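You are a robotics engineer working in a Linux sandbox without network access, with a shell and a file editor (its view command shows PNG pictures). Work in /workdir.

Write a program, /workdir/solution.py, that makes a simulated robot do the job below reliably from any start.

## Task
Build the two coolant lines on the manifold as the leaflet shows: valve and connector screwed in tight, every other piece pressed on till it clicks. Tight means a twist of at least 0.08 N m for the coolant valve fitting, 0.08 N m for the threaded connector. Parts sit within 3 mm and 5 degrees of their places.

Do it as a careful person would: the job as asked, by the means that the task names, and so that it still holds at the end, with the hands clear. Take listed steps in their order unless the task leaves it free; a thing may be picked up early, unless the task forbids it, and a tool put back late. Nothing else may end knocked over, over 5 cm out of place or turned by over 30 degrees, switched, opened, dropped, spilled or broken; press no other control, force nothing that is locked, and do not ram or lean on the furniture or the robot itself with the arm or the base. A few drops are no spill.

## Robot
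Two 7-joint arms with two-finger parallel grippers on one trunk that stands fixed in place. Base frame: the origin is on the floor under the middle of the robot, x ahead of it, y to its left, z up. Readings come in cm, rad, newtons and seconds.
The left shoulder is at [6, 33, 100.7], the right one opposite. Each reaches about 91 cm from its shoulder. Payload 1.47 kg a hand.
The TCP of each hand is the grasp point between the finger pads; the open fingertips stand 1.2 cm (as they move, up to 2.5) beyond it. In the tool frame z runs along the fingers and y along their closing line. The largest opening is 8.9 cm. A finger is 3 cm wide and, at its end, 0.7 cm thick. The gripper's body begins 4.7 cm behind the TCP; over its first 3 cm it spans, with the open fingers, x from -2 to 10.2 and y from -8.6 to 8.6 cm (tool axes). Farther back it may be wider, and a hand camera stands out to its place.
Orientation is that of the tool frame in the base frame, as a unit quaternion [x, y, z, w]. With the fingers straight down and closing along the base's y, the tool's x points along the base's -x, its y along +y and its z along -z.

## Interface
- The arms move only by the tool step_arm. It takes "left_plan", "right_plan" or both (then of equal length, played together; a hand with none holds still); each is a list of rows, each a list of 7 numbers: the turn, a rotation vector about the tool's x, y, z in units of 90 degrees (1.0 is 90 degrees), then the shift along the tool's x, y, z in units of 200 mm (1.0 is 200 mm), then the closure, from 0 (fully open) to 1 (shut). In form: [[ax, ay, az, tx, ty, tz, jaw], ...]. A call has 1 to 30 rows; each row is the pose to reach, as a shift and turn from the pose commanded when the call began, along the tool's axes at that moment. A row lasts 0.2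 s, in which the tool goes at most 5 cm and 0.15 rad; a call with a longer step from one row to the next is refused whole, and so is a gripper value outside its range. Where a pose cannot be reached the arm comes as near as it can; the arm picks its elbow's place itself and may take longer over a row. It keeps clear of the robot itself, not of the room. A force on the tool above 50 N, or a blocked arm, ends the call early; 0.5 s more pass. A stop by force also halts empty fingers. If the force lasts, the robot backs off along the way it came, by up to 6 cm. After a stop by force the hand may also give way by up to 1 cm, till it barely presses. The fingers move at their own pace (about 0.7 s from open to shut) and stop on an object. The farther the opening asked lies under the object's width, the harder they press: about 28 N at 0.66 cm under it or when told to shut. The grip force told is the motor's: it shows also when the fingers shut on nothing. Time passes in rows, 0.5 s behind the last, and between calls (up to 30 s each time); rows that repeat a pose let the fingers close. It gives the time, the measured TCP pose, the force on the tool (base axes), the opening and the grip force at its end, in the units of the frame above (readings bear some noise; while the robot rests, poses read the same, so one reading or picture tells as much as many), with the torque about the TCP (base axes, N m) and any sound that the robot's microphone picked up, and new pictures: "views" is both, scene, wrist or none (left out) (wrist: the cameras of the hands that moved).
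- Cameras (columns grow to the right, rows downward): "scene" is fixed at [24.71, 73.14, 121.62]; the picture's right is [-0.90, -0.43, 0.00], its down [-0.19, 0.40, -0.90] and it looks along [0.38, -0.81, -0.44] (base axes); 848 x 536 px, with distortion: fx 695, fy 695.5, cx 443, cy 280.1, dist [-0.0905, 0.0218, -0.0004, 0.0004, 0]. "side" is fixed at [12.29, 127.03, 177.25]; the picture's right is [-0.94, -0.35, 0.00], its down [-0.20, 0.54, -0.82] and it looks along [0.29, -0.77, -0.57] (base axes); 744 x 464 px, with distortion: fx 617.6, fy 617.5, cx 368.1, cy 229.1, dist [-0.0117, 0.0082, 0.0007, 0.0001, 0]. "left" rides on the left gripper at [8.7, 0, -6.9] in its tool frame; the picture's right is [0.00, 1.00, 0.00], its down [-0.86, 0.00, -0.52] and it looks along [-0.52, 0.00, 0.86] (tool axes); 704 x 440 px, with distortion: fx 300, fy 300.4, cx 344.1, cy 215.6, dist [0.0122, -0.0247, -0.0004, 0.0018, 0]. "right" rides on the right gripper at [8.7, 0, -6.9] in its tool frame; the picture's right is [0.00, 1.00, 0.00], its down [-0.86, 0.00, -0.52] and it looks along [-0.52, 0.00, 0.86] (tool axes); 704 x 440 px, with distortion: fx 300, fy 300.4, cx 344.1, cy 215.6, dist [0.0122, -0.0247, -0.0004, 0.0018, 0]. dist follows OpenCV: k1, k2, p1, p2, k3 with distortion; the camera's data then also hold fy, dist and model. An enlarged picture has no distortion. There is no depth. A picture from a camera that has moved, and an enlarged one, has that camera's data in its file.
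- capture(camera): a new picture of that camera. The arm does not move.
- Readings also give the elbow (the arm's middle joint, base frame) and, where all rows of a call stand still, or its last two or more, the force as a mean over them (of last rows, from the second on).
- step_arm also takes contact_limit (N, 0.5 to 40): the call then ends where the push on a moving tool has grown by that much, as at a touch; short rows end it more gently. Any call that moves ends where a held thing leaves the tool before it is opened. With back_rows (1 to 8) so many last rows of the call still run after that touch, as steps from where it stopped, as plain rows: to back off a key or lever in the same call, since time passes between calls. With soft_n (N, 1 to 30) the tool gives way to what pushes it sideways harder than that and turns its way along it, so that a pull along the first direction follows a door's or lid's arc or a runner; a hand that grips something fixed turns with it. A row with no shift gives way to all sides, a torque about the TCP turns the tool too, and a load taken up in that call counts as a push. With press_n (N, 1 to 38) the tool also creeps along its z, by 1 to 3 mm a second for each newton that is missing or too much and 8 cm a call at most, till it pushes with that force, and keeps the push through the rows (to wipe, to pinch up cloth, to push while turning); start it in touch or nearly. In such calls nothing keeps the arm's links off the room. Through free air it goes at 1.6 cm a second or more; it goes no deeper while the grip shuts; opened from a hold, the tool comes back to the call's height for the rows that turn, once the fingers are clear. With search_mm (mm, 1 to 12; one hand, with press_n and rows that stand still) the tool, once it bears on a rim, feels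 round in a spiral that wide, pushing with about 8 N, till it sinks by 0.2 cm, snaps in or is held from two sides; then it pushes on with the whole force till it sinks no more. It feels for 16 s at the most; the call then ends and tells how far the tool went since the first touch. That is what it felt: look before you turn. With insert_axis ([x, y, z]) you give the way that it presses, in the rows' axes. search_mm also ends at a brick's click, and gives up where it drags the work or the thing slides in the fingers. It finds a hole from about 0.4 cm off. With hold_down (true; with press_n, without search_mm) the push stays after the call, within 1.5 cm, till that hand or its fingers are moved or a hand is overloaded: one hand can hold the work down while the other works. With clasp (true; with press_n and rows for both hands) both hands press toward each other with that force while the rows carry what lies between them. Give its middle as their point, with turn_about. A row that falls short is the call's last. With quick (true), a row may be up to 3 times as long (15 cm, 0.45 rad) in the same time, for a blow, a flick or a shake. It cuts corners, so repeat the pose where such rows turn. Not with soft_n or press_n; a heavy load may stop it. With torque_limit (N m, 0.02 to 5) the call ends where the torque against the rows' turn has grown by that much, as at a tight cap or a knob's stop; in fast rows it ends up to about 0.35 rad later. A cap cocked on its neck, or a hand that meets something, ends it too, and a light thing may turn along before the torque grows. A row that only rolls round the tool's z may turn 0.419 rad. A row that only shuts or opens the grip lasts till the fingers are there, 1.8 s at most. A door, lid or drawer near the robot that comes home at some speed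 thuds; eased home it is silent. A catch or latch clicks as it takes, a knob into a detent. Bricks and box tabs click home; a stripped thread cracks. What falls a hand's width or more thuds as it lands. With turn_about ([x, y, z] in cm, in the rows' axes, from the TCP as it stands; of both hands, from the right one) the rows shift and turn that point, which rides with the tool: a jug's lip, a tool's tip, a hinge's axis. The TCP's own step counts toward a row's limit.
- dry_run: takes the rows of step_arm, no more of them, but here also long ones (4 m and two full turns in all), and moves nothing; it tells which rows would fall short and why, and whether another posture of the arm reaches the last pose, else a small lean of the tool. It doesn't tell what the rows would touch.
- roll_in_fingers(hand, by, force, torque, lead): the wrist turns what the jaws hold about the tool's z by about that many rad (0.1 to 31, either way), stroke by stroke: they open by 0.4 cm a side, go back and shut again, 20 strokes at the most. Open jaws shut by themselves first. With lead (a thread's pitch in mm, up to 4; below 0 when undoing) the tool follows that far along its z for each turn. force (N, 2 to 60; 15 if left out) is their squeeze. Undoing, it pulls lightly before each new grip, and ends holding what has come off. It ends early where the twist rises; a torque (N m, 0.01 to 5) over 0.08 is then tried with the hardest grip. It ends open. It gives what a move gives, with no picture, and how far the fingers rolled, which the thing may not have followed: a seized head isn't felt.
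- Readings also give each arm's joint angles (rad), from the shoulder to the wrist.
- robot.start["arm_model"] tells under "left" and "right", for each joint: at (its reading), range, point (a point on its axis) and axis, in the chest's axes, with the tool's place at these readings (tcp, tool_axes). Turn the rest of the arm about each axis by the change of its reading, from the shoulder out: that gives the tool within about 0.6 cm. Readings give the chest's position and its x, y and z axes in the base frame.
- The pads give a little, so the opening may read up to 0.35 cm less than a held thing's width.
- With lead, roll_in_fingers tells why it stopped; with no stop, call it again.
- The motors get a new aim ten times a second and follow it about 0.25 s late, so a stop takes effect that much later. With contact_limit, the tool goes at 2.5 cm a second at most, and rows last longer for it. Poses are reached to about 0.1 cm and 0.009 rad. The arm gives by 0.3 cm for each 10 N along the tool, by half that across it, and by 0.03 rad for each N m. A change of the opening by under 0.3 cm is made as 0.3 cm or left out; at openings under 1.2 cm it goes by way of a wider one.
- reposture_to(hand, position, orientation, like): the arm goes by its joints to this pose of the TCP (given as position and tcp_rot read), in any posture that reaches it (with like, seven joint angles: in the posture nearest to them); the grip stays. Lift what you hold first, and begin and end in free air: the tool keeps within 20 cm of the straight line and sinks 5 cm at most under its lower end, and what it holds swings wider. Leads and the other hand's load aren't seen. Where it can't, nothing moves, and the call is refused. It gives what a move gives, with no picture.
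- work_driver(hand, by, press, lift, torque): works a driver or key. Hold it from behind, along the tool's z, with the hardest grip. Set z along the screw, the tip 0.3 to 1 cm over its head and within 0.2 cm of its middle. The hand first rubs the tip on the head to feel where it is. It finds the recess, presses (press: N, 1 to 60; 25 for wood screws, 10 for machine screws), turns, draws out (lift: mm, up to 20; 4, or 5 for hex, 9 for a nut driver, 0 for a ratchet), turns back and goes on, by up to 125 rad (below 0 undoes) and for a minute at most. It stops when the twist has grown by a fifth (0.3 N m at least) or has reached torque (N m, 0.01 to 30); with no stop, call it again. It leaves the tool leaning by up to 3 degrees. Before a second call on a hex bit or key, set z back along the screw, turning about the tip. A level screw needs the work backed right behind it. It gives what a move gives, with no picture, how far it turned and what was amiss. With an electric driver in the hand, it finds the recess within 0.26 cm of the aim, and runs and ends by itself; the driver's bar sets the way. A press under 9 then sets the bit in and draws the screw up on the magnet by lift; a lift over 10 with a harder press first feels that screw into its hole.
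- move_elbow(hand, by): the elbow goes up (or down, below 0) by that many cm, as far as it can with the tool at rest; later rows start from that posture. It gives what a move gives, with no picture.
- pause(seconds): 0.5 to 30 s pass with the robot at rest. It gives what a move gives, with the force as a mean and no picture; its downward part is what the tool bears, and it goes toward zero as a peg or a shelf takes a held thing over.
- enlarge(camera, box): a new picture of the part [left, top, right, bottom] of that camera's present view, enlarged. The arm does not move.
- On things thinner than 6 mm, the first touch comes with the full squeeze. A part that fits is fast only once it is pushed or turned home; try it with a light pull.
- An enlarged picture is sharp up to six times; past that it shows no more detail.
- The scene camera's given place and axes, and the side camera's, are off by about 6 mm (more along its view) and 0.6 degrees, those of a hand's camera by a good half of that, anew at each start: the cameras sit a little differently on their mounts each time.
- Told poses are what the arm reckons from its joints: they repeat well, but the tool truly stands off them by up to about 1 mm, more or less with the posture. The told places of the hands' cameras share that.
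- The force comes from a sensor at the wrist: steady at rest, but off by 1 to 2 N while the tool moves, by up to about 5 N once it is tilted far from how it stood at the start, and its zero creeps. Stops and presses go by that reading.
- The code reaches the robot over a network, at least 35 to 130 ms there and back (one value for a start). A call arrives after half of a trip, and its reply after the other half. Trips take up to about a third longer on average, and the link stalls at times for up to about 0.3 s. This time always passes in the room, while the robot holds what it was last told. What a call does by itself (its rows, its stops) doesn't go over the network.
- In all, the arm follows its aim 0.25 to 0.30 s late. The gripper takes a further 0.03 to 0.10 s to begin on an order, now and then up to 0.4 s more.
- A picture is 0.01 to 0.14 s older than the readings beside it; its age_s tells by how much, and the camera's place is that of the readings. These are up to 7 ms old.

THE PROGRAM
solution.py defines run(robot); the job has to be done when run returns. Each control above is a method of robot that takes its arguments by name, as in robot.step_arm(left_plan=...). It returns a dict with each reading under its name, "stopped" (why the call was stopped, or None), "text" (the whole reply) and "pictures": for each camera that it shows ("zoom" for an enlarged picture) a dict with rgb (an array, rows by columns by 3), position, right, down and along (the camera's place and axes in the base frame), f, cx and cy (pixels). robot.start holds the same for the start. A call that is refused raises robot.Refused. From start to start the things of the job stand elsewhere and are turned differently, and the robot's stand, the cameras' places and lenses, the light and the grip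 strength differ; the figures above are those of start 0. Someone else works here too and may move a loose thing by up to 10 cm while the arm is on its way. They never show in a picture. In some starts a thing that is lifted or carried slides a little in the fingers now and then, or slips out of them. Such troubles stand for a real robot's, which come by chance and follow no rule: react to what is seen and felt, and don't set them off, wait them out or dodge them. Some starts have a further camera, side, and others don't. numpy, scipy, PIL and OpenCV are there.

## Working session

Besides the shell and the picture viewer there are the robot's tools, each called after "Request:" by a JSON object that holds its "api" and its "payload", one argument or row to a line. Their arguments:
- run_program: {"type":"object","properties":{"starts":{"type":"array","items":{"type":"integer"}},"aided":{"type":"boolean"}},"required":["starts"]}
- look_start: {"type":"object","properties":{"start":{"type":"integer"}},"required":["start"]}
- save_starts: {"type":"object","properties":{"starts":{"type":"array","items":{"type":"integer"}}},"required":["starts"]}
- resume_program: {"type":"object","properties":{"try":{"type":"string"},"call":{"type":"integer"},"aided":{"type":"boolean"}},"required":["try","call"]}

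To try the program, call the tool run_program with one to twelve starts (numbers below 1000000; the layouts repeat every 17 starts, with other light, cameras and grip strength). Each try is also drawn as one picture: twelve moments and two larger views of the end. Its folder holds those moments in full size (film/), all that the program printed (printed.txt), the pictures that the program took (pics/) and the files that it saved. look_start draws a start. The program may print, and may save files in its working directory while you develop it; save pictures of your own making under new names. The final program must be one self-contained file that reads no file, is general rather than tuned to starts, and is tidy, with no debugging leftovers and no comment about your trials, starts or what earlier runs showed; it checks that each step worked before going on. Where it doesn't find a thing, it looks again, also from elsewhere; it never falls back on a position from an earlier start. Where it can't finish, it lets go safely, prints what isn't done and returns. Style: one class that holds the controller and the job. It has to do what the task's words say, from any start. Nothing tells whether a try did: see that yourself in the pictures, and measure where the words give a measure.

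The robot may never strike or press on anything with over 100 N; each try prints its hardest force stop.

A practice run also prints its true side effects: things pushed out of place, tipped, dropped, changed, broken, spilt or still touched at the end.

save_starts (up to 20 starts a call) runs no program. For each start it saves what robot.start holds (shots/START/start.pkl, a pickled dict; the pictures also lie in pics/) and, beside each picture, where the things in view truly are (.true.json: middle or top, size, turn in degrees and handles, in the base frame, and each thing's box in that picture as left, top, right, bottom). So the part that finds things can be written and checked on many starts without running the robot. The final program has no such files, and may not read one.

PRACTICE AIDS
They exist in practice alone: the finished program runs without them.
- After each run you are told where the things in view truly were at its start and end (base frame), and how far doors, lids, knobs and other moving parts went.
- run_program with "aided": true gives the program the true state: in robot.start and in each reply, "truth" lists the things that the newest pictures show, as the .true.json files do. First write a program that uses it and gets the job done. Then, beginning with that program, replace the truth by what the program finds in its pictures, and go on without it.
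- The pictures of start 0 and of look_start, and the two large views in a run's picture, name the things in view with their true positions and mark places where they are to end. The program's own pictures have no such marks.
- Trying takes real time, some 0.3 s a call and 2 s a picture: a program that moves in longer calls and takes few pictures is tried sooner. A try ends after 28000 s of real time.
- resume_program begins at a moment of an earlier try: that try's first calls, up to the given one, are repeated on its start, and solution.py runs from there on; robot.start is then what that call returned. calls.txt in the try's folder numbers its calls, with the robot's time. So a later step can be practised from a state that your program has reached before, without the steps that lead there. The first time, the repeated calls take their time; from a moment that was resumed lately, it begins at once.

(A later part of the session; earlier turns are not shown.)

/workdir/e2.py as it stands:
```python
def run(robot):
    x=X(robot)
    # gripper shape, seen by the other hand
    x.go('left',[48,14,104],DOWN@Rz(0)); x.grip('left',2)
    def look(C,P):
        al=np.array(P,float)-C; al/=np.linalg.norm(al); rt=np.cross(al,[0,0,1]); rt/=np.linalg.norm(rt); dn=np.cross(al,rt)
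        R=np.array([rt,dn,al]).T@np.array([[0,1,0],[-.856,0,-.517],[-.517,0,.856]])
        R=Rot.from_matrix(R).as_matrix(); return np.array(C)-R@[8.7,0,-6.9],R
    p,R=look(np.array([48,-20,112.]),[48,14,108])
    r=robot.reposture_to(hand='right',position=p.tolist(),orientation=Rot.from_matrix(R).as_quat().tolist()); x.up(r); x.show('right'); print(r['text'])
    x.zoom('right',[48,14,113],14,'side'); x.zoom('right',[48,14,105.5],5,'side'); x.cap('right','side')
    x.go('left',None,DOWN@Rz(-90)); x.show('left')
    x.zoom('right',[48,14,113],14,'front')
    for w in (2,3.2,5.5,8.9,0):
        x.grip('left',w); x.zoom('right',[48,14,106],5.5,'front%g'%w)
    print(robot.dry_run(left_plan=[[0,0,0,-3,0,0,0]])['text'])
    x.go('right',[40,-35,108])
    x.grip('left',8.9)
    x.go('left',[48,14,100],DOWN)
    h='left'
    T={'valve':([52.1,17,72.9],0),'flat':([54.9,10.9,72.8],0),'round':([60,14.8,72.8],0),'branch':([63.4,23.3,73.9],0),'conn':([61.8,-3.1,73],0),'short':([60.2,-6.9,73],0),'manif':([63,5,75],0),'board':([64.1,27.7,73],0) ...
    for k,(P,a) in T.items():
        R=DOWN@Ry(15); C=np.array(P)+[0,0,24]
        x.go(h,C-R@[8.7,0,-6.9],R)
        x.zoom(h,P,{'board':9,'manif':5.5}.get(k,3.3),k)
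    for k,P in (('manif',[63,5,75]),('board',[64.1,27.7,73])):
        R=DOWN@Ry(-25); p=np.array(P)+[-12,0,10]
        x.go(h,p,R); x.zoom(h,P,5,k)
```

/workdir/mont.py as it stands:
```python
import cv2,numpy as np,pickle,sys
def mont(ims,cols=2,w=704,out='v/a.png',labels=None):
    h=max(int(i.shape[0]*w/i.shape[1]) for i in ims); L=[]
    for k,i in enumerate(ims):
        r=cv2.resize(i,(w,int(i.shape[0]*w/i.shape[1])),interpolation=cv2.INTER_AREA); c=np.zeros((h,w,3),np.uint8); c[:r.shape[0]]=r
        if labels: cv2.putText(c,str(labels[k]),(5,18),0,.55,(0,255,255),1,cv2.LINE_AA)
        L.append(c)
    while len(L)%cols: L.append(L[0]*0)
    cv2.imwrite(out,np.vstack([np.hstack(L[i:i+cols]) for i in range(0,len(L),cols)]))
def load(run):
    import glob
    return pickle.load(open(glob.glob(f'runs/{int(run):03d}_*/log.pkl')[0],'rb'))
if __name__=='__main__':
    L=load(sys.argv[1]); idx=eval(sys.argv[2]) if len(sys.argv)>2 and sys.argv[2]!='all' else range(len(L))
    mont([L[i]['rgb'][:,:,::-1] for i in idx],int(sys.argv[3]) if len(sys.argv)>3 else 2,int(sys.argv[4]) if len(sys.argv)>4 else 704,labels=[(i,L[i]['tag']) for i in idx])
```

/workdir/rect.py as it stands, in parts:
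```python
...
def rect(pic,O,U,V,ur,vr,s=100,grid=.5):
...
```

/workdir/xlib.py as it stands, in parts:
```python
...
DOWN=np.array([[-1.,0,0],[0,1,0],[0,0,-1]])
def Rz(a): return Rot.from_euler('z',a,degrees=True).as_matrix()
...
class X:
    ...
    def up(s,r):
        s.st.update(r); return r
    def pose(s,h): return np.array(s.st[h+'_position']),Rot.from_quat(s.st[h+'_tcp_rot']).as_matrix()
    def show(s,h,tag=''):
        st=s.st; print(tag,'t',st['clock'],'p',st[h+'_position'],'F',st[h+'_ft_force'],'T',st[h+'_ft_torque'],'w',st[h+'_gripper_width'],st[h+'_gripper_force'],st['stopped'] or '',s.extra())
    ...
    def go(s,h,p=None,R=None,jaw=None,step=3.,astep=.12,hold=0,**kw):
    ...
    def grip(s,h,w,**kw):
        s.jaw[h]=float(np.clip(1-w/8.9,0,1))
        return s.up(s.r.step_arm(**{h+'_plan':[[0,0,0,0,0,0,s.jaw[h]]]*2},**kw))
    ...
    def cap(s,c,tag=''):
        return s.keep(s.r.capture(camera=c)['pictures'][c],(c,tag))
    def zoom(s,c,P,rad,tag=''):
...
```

```bash
cd /workdir; cat > kin0.py <<'E'
class Kin:
    def __init__(s,start,h):
        m=start['arm_model'][h]; c=np.array(start['chest position']); A=np.array(start['chest axes']).T
        s.q0=np.array(m['at']); s.lim=np.array(m['range']); s.pt=np.array(m['point'])@A.T+c
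        s.ax=np.array(m['axis'])@A.T; s.ax/=np.linalg.norm(s.ax,axis=1)[:,None]
        s.tcp=A@m['tcp']+c; s.R=Rot.from_matrix(A@np.array(m['tool_axes']).T).as_matrix()
    def fk(s,q):
        R=np.eye(3); t=np.zeros(3); P=[];A=[]
        for i in range(7):
            P.append(R@s.pt[i]+t); A.append(R@s.ax[i])
            Q=Rot.from_rotvec(s.ax[i]*(q[i]-s.q0[i])).as_matrix()
            t=t+R@(s.pt[i]-Q@s.pt[i]); R=R@Q
        return R@s.tcp+t,R@s.R,np.array(P),np.array(A)
    def ik(s,p,R,q,n=100):
        q=np.array(q,float)
        for _ in range(n):
            a,B,P,A=s.fk(q); e=np.r_[(p-a)/20,Rot.from_matrix(R@B.T).as_rotvec()]
            if np.linalg.norm(e)<1e-4: return q
            J=np.vstack([np.cross(A,a-P).T/20,A.T]); d=J.T@np.linalg.solve(J@J.T+1e-3*np.eye(6),e)
            q=np.clip(q+d*min(1,.4/np.abs(d).max()),s.lim[:,0]+.05,s.lim[:,1]-.05)
E
cat > t1.py <<'E'
exec(open('xlib.py').read()); exec(open('kin0.py').read())
from mont import load
d=pickle.load(open('shots/0/start.pkl','rb')); K=Kin(d,'left')
for e in load(4)[:10]:
    st=e['st']; p,R,P,A=K.fk(st['left_joint angles']); print(st['left_joint angles'],p-st['left_position'],P[3],st['left_elbow'])
for h in('left','right'):
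  K=Kin(d,h); p,R,P,A=K.fk(np.zeros(7)); print(h,p,R,P,A,sep='\n')
E
python3 t1.py
```

```text
[0.813, 0.464, -0.572, 1.892, 0.321, 0.876, -3.061] [ 0.032 -0.014  0.09 ] [ 19.788  22.557 124.938] [19.8, 22.52, 124.88]
[0.798, 0.6, -0.504, 1.665, 0.339, 0.965, -2.971] [-0.035 -0.094  0.06 ] [ 22.012  20.203 122.298] [22.01, 20.2, 122.3]
[0.646, 0.716, -0.476, 1.473, 0.356, 1.04, -3.054] [-0.024  0.033 -0.008] [ 25.614  21.219 119.754] [25.6, 21.21, 119.69]
[0.283, 0.716, -0.178, 1.398, 0.138, 1.038, -3.061] [ 0.023 -0.067 -0.02 ] [ 28.468  27.428 119.426] [28.5, 27.5, 119.4]
[0.394, 0.853, -0.127, 1.157, 0.105, 1.138, -2.876] [ 0.001 -0.057  0.097] [ 29.795  23.821 116.062] [29.8, 23.8, 115.99]
[0.553, 1.154, -0.072, 0.614, 0.066, 1.375, -2.63] [-0.017  0.021 -0.077] [ 30.798  18.13  107.787] [30.81, 18.09, 107.79]
[0.599, 1.257, -0.061, 0.428, 0.061, 1.456, -2.569] [-0.07  -0.056 -0.002] [ 30.531  16.633 104.773] [30.5, 16.69, 104.8]
[0.44, 0.887, -0.028, 1.093, 0.026, 1.162, -2.73] [-0.032  0.022 -0.04 ] [ 29.609  22.041 115.156] [29.61, 22.1, 115.09]
[0.171, 0.483, -0.08, 1.702, 0.047, 0.956, -3.068] [ 0.027 -0.024  0.07 ] [ 24.046  30.304 124.231] [24.08, 30.29, 124.2]
[0.23, -0.216, -0.026, 2.323, -0.007, 1.035, -2.934] [-0.002  0.065 -0.072] [  4.904  33.393 130.455] [4.92, 33.42, 130.41]
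left
[ -4.097  32.995 188.938]
[[-1. -0. -0.]
 [ 0. -1. -0.]
 [-0. -0.  1.]]
[[  6.     33.    100.71 ]
 [  6.     33.    100.71 ]
 [  5.999  33.004 130.008]
 [ 11.247  32.996 130.012]
 [  3.5    33.006 164.266]
 [  3.5    33.006 164.266]
 [ -4.098  33.    173.958]]
[[ 0.  0. -1.]
 [ 0.  1.  0.]
 [-0.  0. -1.]
 [ 0.  1. -0.]
 [ 0. -0. -1.]
 [ 0.  1. -0.]
 [ 0.  0. -1.]]
right
[ -4.089 -33.007 188.946]
[[-1.  0. -0.]
 [-0. -1. -0.]
 [-0. -0.  1.]]
[[  6.    -33.    100.71 ]
 [  6.    -33.    100.71 ]
 [  5.997 -32.998 130.006]
 [ 11.253 -32.997 130.013]
 [  3.507 -33.002 164.268]
 [  3.507 -33.002 164.268]
 [ -4.09  -33.004 173.966]]
[[ 0.  0.  1.]
 [-0.  1.  0.]
 [ 0.  0.  1.]
 [-0.  1. -0.]
 [ 0. -0.  1.]
 [-0.  1.  0.]
 [-0. -0.  1.]]
```

```bash
cd /workdir; cat kin0.py >> xlib.py; cat >> xlib.py <<'E'
def frame(z,xh):
    z=np.array(z,float); z/=np.linalg.norm(z); x=np.array(xh,float); x-=z*(x@z); x/=np.linalg.norm(x); return np.array([x,np.cross(z,x),z]).T
def repo(x,h,p,R,like=None):
    kw={} if like is None else {'like':[float(v) for v in like]}
    r=x.r.reposture_to(hand=h,position=[float(v) for v in p],orientation=Rot.from_matrix(R).as_quat().tolist(),**kw); x.up(r); x.show(h,'repo'); print(x.st[h+'_joint angles'])
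E
python3 - <<'E'
s=open('/workdir/e2.py').read()
a=s.index("    def look"); b=s.index("    x.zoom('right',[48,14,113],14,'side')")
s=s[:a]+"""    x.go('right',[45,-20,101],DOWN)
    x.go('right',[48,-12,101],frame([0,1,0],[0,0,1])); x.show('right'); print(x.st['right_joint angles'])
"""+s[b:]
s=s.replace("x.go('right',[40,-35,108])","x.go('right',[45,-35,108])")
open('/workdir/e2.py','w').write(s)
E
cat xlib.py e2.py > solution.py
```

```text
(no output)
```

Request:
{"api": "run_program", "payload": {
  "starts": [0]
}}

```text
start 0: the program ran to its end; ended at 43 s after 43 calls; force stops 0; side effects: none; picture: runs/006_start0/film.png
truly, at the start (base frame, cm): coolant valve fitting middle [52.1, 17.0, 72.9], turned -149.0 degrees; threaded connector middle [61.8, -3.1, 73.0], turned 103.0 degrees; short hose piece middle [60.2, -6.9, 73.0], turned 15.0 degrees; two-way branch middle [63.4, 23.3, 73.9], turned 179.0 degrees; round nozzle middle [68.2, 15.7, 72.8], turned -95.0 degrees; round nozzle middle [60.0, 14.8, 72.8], turned 27.0 degrees; long hose piece middle [74.7, 11.9, 73.0], turned 12.0 degrees; flat nozzle middle [54.9, 10.9, 72.8], turned -21.0 degrees; hose board middle [62.0, -17.3, 73.0], turned -90.0 degrees; hose board middle [64.1, 27.7, 73.0], turned -92.0 degrees; knurled chuck nut middle [58.2, 41.7, 74.3], turned -90.0 degrees; spares box middle [62.0, -32.8, 74.2], turned 4.0 degrees; depth stop middle [64.8, 41.7, 74.5], turned -90.0 degrees; chuck parts board middle [64.0, 41.7, 73.2], turned -90.0 degrees; long steel blank middle [70.6, 41.7, 77.2], turned -90.0 degrees; spares box middle [63.0, -41.8, 74.2], turned -3.0 degrees
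truly, at the end (base frame, cm): coolant valve fitting middle [52.1, 17.0, 72.9], turned -149.0 degrees; threaded connector middle [61.8, -3.1, 73.0], turned 103.0 degrees; short hose piece middle [60.2, -6.9, 73.0], turned 15.0 degrees; two-way branch middle [63.4, 23.3, 73.9], turned 179.0 degrees; round nozzle middle [68.2, 15.7, 72.8], turned -95.0 degrees; round nozzle middle [60.0, 14.8, 72.8], turned 27.0 degrees; long hose piece middle [74.7, 11.9, 73.0], turned 12.0 degrees; flat nozzle middle [54.9, 10.9, 72.8], turned -21.0 degrees; hose board middle [64.1, 27.7, 73.0], turned -92.0 degrees; knurled chuck nut middle [58.2, 41.7, 74.3], turned -90.0 degrees; depth stop middle [64.8, 41.7, 74.5], turned -90.0 degrees; chuck parts board middle [64.0, 41.7, 73.2], turned -90.0 degrees; long steel blank middle [70.6, 41.7, 77.2], turned -90.0 degrees; hose board middle [62.0, -17.3, 73.0], turned -90.0 degrees; spares box middle [62.0, -32.8, 74.2], turned 4.0 degrees; coolant line leaflet middle [86.4, 6.0, 86.7], turned -90.0 degrees
 t 8.7 p [47.99, -12.04, 100.99] F [-0.3, -0.2, -0.2] T [0.04, 0.0, -0.08] w 8.88 0.0  ["right joints allow a turn about the tool's z of: [5.411, -0.524]"]
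[0.12, 0.162, -0.229, 2.302, 1.51, 1.658, -2.463]
 t 12.5 p [48.04, 14.0, 104.01] F [0.0, 0.1, 0.2] T [-0.01, 0.0, 0.0] w 1.96 0.1  ["left joints allow a turn about the tool's z of: [2.793, -4.189]"]
every row is in reach
STOP stopped in row 6 (right hand): the arm was blocked (forearm on something outside); the commanded pose is now the measured one
```

```bash
cd /workdir; cat > t1.py <<'E'
from mont import *; from rect import *
L=load(6)
for i,e in enumerate(L): print(i,e['tag'],e['st']['left_position'],e['st']['left_gripper_width'],e['st']['stopped'])
O=np.array(L[0]['st']['left_position'])
a=rect(L[0],O,[-1,0,0],[0,0,1],(-8,12),(-4,22),35,1)
b=rect(L[3],O,[-1,0,0],[0,0,1],(-10,10),(-4,22),35,1)
cv2.imwrite('v/a.png',np.hstack([a,b]))
ims=[rect(L[i],O+[0,-1.5,0],[-1,0,0],[0,0,1],(-8,8),(-3,7),45,1) for i in (4,5,6,7)]
cv2.imwrite('v/b.png',np.vstack([np.hstack(ims[:2]),np.hstack(ims[2:])]))
E
python3 t1.py; cat runs/006_start0/calls.txt | tail -22
```

```text
0 ('right', 'side') [48.0, 13.98, 104.01] 1.96 None
1 ('right', 'side') [48.0, 13.98, 104.01] 1.96 None
2 ('right', 'side') [48.0, 13.98, 104.01] 1.96 None
3 ('right', 'front') [48.04, 14.0, 104.01] 1.96 None
4 ('right', 'front2') [48.04, 14.0, 104.02] 1.96 None
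5 ('right', 'front3.2') [48.04, 14.0, 104.02] 3.17 None
6 ('right', 'front5.5') [48.04, 14.0, 104.02] 5.44 None
7 ('right', 'front8.9') [48.04, 14.0, 104.02] 8.83 None
8 ('right', 'front0') [48.04, 14.0, 104.02] 0.0 None
9 ('left', 'valve') [58.82, 16.94, 88.06] 8.88 None
10 ('left', 'flat') [61.44, 10.96, 87.92] 8.88 None
11 ('left', 'round') [66.57, 14.69, 87.95] 8.88 None
12 ('left', 'branch') [69.83, 23.44, 88.84] 8.88 None
13 ('left', 'conn') [69.8, 23.46, 88.83] 8.88 None
14 ('left', 'short') [69.26, 19.75, 88.71] 8.88 None
15 ('left', 'manif') [69.07, 18.91, 88.77] 8.88 None
16 ('left', 'board') [70.37, 26.65, 88.15] 8.88 None
17 ('left', 'manif') [51.03, 5.0, 84.93] 8.88 None
18 ('left', 'board') [52.24, 27.63, 83.08] 8.88 None
22 22.9 s step_arm
23 26.3 s step_arm
24 28.1 s step_arm
25 28.2 s enlarge
26 29.4 s step_arm
27 29.5 s enlarge
28 30.8 s step_arm
29 30.9 s enlarge
30 32.5 s step_arm
31 32.6 s enlarge
32 33.4 s step_arm
33 33.5 s enlarge
34 34.5 s step_arm
35 34.6 s enlarge
36 35.5 s step_arm
37 35.5 s enlarge
38 36.8 s step_arm
39 36.9 s enlarge
40 39.8 s step_arm
41 39.9 s enlarge
42 42.9 s step_arm
43 43.0 s enlarge
```

View /workdir/v/a.png

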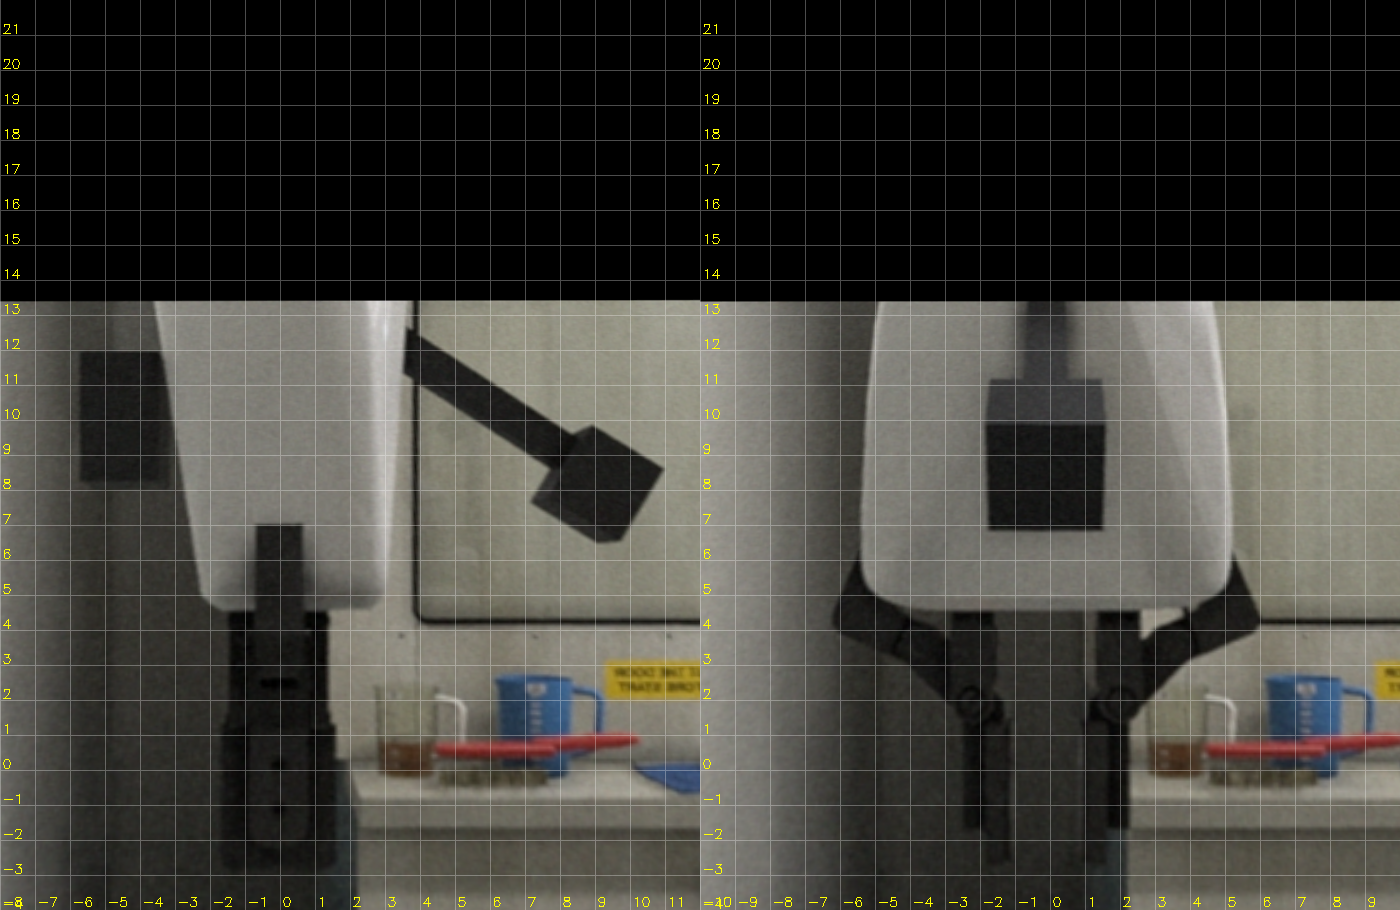

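View /workdir/v/b.png

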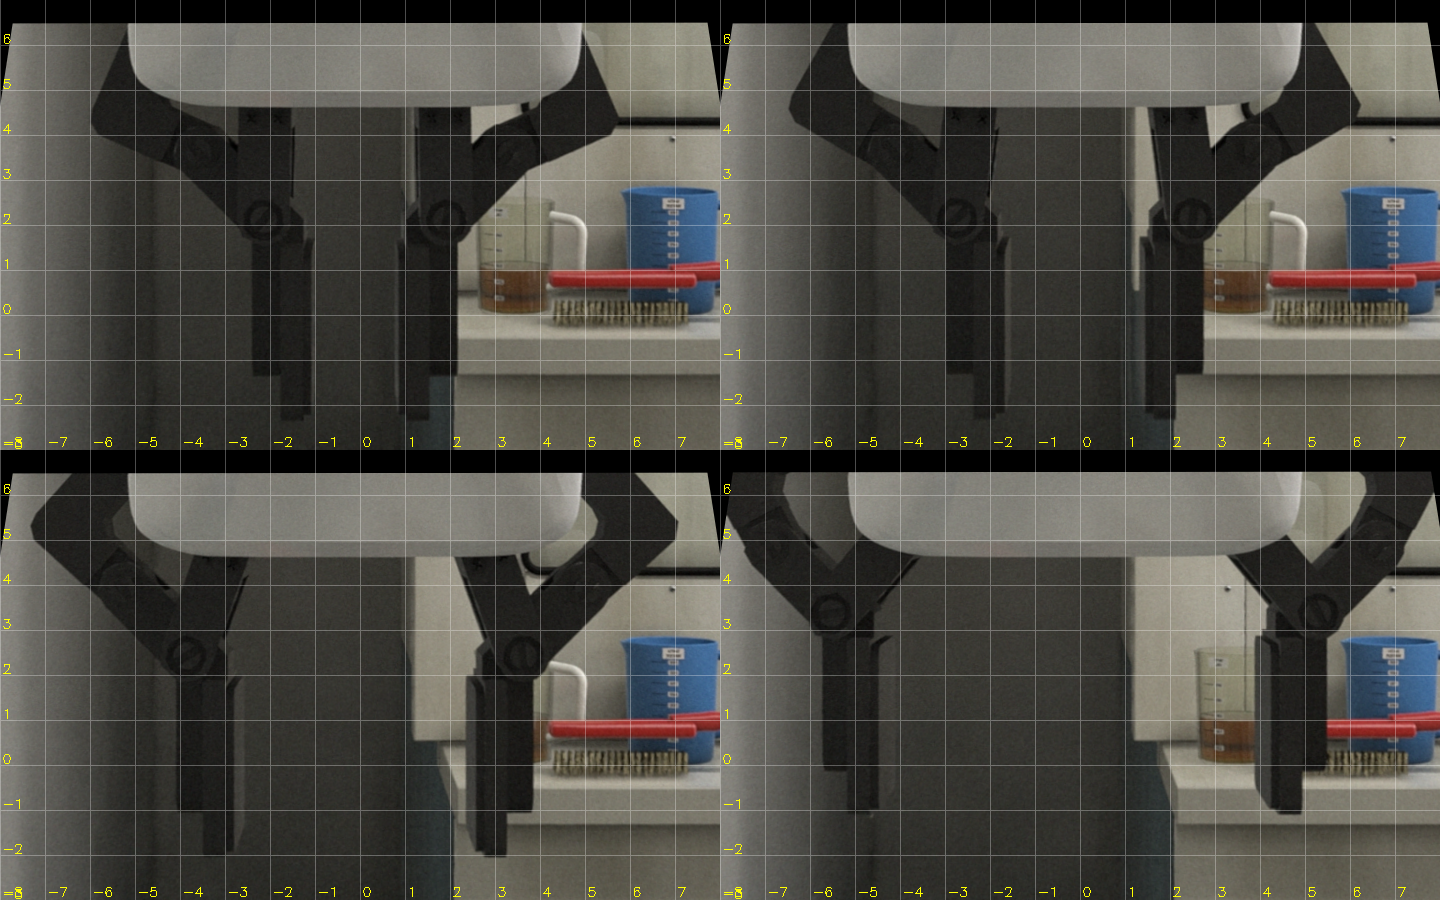

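```bash
cd /workdir
cat > t1.py <<'E'
from mont import *; from rect import *
L=load(4)
def seg(pic):
    c=pic['rgb'].astype(int); return ((c[...,0]-c[...,1]>35)|(c[...,2]-c[...,0]>60))
out=[]
T={0:([52.1,17,73.0],-149),1:([54.9,10.9,72.8],-21),2:([60,14.8,72.8],None),3:([63.4,23.3,73.9],179),5:([61.8,-3.1,73],103),6:([60.2,-6.9,73],None)}
for i,(P,a) in T.items():
    pic=L[i]
    im=rect(pic,P,[1,0,0],[0,1,0],(-3.2,3.2),(-3.2,3.2),75,.5); out.append(im)
cv2.imwrite('v/a.png',np.vstack([np.hstack(out[:3]),np.hstack(out[3:])]))
E
python3 t1.py
```

```text
(no output)
```

View /workdir/v/a.png

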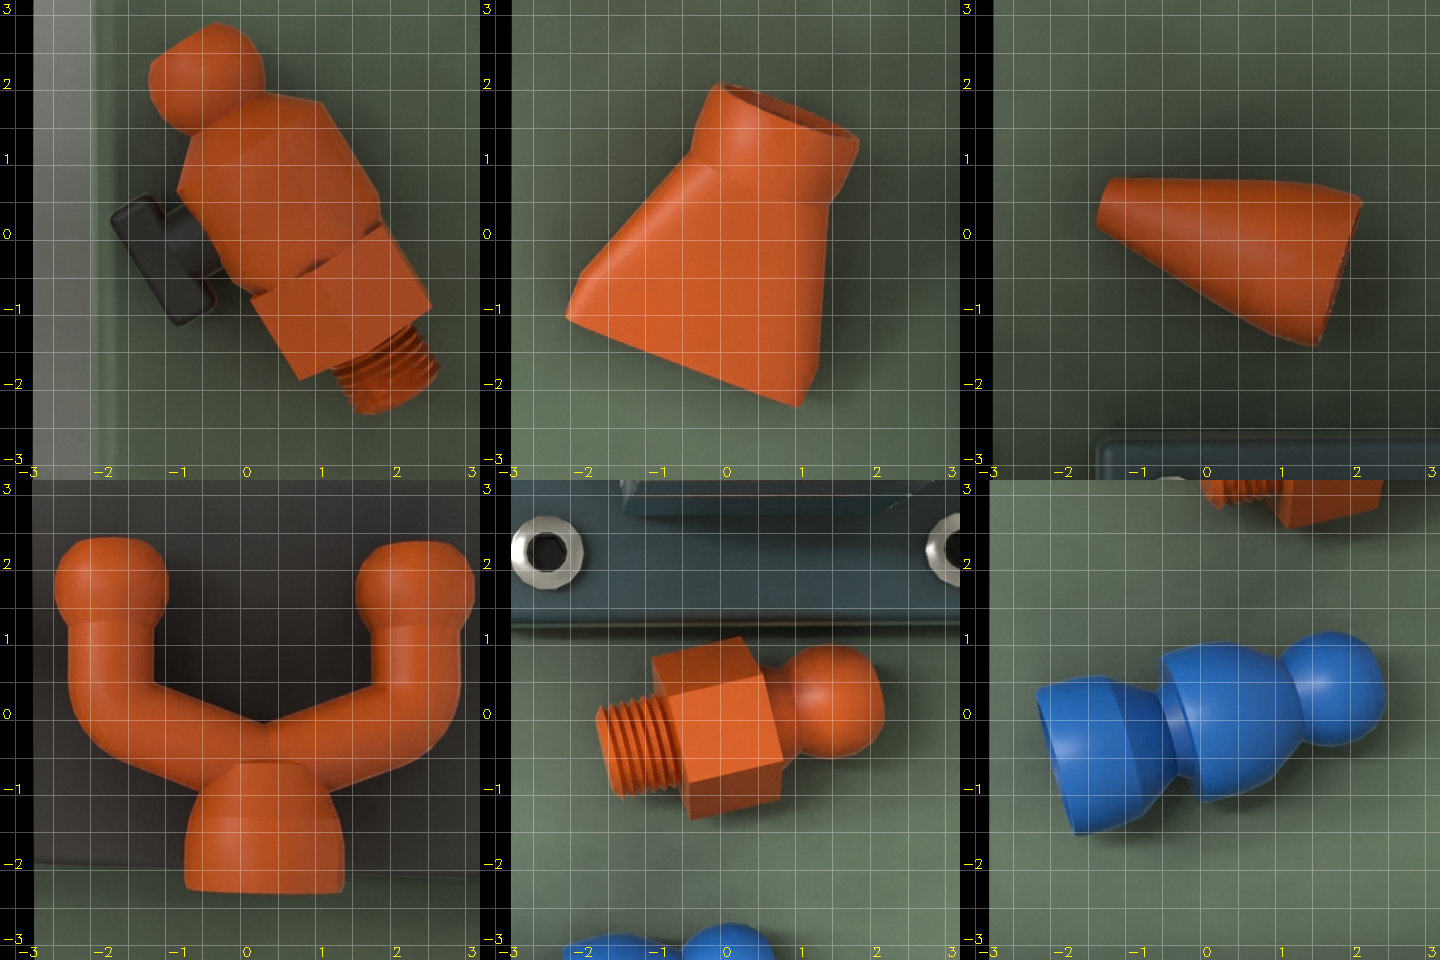

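```bash
cd /workdir; cat > t1.py <<'E'
from mont import *; from rect import *
L=load(4); M=load(6)
a=rect(L[7],[62,5,75.8],[0,1,0],[-1,0,0],(-7,7),(-5.5,4.5),50,1)
b=rect(L[7],[62,5,73.0],[0,1,0],[-1,0,0],(-7,7),(-5.5,4.5),50,1)
c=rect(M[17],[62,5,75.8],[0,1,0],[-1,0,0],(-7,7),(-5.5,4.5),50,1)
d=cv2.resize(M[18]['rgb'][:,:,::-1],(700,500))
e=rect(M[16],[64.1,27.7,73.0],[0,1,0],[-1,0,0],(-8.75,8.75),(-8.75,8.75),40,1)
f=np.zeros_like(e); f[:440,:700]=cv2.resize(M[17]['rgb'][:,:,::-1],(700,440))
cv2.imwrite('v/a.png',np.vstack([np.hstack([a,b]),np.hstack([c,d]),np.hstack([e,f])]))
E
python3 t1.py
```

```text
(no output)
```

View /workdir/v/a.png

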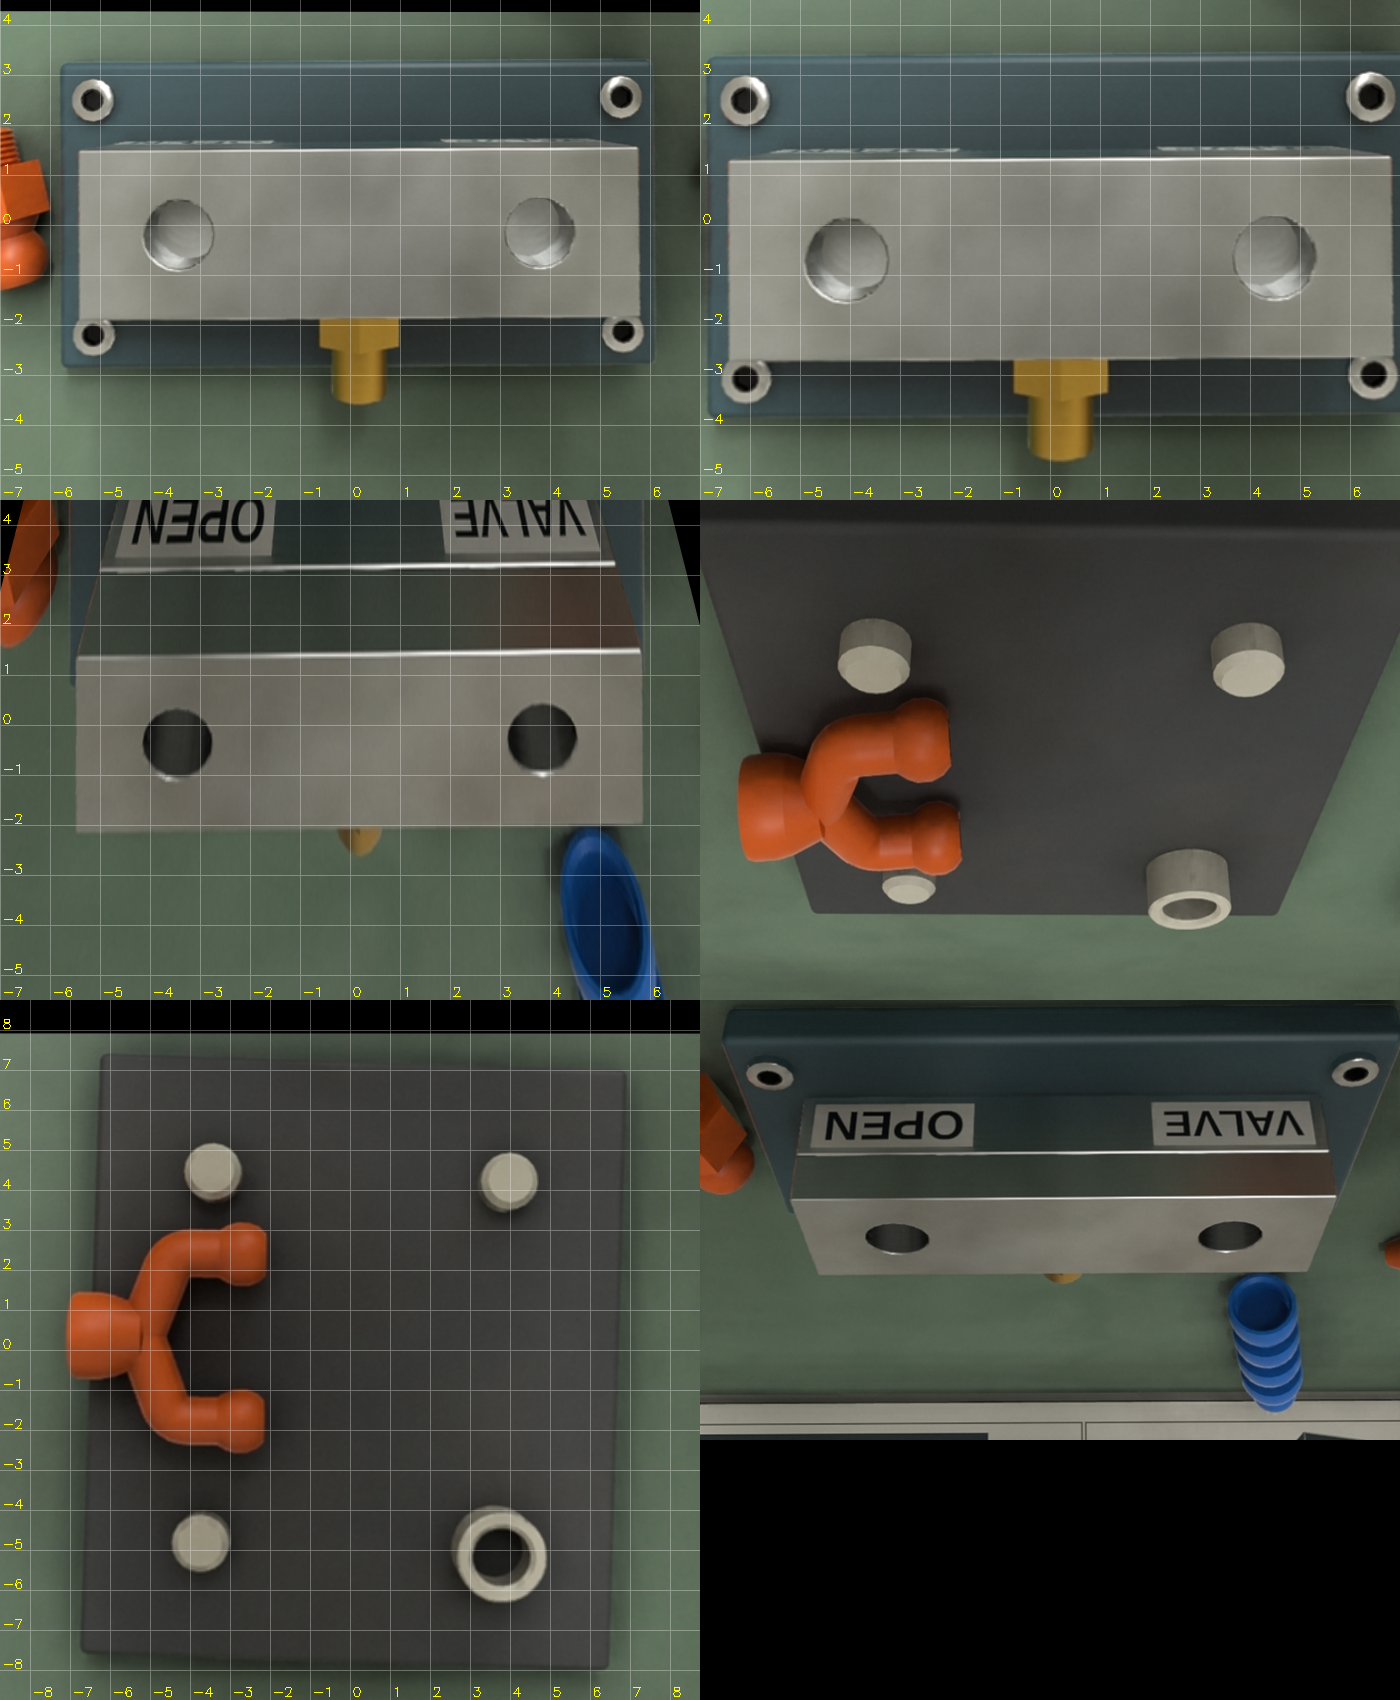

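```bash
cd /workdir; cat >> xlib.py <<'E'
TIP=2.45
def pickR(a,lean=0):
    """tool frame for a crosswise grasp of a part whose top points along a; lean toward the top end"""
    a=np.array(a,float); a/=np.linalg.norm(a); h=np.array([a[0],a[1],0]); h/=np.linalg.norm(h)
    l=np.radians(lean); z=np.array([0,0,-1.])*np.cos(l)-h*np.sin(l)
    return frame(z,h)
def tr(x,names):
    for t in x.st.get('truth',[]):
        if any(n in t['name'] for n in names): print('   truth',t['name'],t['centre'],t['yaw'],t['tilt'],t['foot_top_z'])
def turn_to(x,h,p,R):
    """two-stage: yaw then tilt is not needed; straight slerp"""
    x.go(h,p,R)
E
cat > e3.py <<'E'
def run(robot):
    x=X(robot); h='left'
    x.go('right',[40,-28,100])
    a=np.array([np.cos(np.radians(121)),np.sin(np.radians(121)),0])
    R=pickR(a,10)
    G=np.array([52.1,17,73.0])+a*0.55   # grasp point on the bbox middle
    depth=TIP-0.6   # z of the part axis in the tool
    p=G-R[:,2]*depth
    x.go(h,p+[0,0,12],DOWN@Rz(30),jaw=1-4.6/8.9); x.go(h,p+[0,0,6],R); x.show(h); print(x.st['left_joint angles'])
    x.zoom(h,G,4,'pre')
    x.go(h,p,R,step=1,contact_limit=8); x.show(h,'down')
    x.grip(h,0); x.show(h,'grip'); x.zoom(h,G,4,'grip')
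    x.go(h,p+[0,0,14],R); x.show(h,'up')
    P,Q=x.pose(h); x.zoom(h,P+Q[:,2]*depth,4,'up'); x.cap(h,'up'); tr(x,['valve'])
    R2=frame([np.cos(.1745),0,-np.sin(.1745)],[0,0,1])
    x.go(h,[52,12,90],DOWN); x.go(h,[56,8.5,86],R2); x.show(h,'horiz'); print(x.st['left_joint angles'])
    P,Q=x.pose(h); x.zoom(h,P+Q[:,2]*depth,4,'hor'); x.zoom('scene',P,8,'hor'); x.up(robot.capture(camera='scene')); tr(x,['valve'])
E
cat xlib.py e3.py > solution.py
```

```text
(no output)
```

Request:
{"api": "run_program", "payload": {
  "starts": [0],
  "aided": true
}}

```text
start 0: the program ran to its end; ended at 19 s after 15 calls; force stops 0; side effects: cl valve is still touched; picture: runs/007_start0/film.png
truly, at the start (base frame, cm): coolant valve fitting middle [52.1, 17.0, 72.9], turned -149.0 degrees; threaded connector middle [61.8, -3.1, 73.0], turned 103.0 degrees; short hose piece middle [60.2, -6.9, 73.0], turned 15.0 degrees; two-way branch middle [63.4, 23.3, 73.9], turned 179.0 degrees; round nozzle middle [68.2, 15.7, 72.8], turned -95.0 degrees; round nozzle middle [60.0, 14.8, 72.8], turned 27.0 degrees; long hose piece middle [74.7, 11.9, 73.0], turned 12.0 degrees; flat nozzle middle [54.9, 10.9, 72.8], turned -21.0 degrees; hose board middle [62.0, -17.3, 73.0], turned -90.0 degrees; hose board middle [64.1, 27.7, 73.0], turned -92.0 degrees; knurled chuck nut middle [58.2, 41.7, 74.3], turned -90.0 degrees; spares box middle [62.0, -32.8, 74.2], turned 4.0 degrees; depth stop middle [64.8, 41.7, 74.5], turned -90.0 degrees; chuck parts board middle [64.0, 41.7, 73.2], turned -90.0 degrees; long steel blank middle [70.6, 41.7, 77.2], turned -90.0 degrees; spares box middle [63.0, -41.8, 74.2], turned -3.0 degrees
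truly, at the end (base frame, cm): coolant valve fitting middle [55.7, 10.8, 86.3], turned -140.0 degrees; threaded connector middle [61.8, -3.1, 73.0], turned 103.0 degrees; short hose piece middle [60.2, -6.9, 73.0], turned 15.0 degrees; two-way branch middle [63.4, 23.3, 73.9], turned 179.0 degrees; round nozzle middle [68.2, 15.7, 72.8], turned -95.0 degrees; round nozzle middle [60.0, 14.8, 72.8], turned 27.0 degrees; long hose piece middle [74.7, 11.9, 73.0], turned 12.0 degrees; flat nozzle middle [54.9, 10.9, 72.8], turned -21.0 degrees; hose board middle [64.1, 27.7, 73.0], turned -92.0 degrees; coolant line leaflet middle [86.4, 6.0, 86.7], turned -90.0 degrees; hose board middle [62.0, -17.3, 73.0], turned -90.0 degrees; spares box middle [62.0, -32.8, 74.2], turned 4.0 degrees; knurled chuck nut middle [58.2, 41.7, 74.3], turned -90.0 degrees; depth stop middle [64.8, 41.7, 74.5], turned -90.0 degrees; chuck parts board middle [64.0, 41.7, 73.2], turned -90.0 degrees; spares box middle [63.0, -41.8, 74.2], turned -3.0 degrees
 t 5.7 p [51.6, 17.72, 80.88] F [0.0, 0.1, 0.5] T [-0.03, 0.02, 0.0] w 4.6 0.1  ["left joints allow a turn about the tool's z of: [0.0, -6.283]"]
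[2.072, -1.306, -1.597, 2.199, -1.375, 1.216, -3.067]
down t 8.9 p [51.74, 17.8, 74.72] F [0.1, -0.1, 0.1] T [0.01, 0.0, 0.01] w 4.6 0.1  ["left joints allow a turn about the tool's z of: [0.0, -6.109]"]
grip t 10.3 p [51.75, 17.82, 74.78] F [0.5, 0.3, 1.1] T [0.01, -0.06, 0.02] w 3.17 27.8  ["left joints allow a turn about the tool's z of: [0.0, -6.109]"]
up t 12.2 p [51.6, 17.77, 88.79] F [0.0, 0.0, -0.3] T [0.0, -0.01, 0.01] w 3.17 28.4  ["left joints allow a turn about the tool's z of: [0.0, -6.283]"]
   truth coolant valve fitting [52.1, 17.1, 86.9] -149.0 90 [85.5, 88.4]
horiz t 18.8 p [54.23, 9.95, 87.57] F [0.3, -1.3, -0.3] T [0.13, 0.02, 0.11] w 3.17 27.6  ['left hand out of reach, approached as far as the arm can: row 17 (row 17: joint 1, 7 at its end (1 is at the shoulder); short by 0.3 cm and 0.122 rad)', "left joints allow a turn about the tool's z of: [0.0, -6.109]"]
[3.061, -0.764, -2.044, 1.998, -1.641, 1.745, -3.063]
   truth coolant valve fitting [55.7, 10.8, 86.3] -140.0 45 [83.1, 89.5]
```

```bash
cd /workdir; python3 mont.py 7 all 3 500
```

```text
(no output)
```

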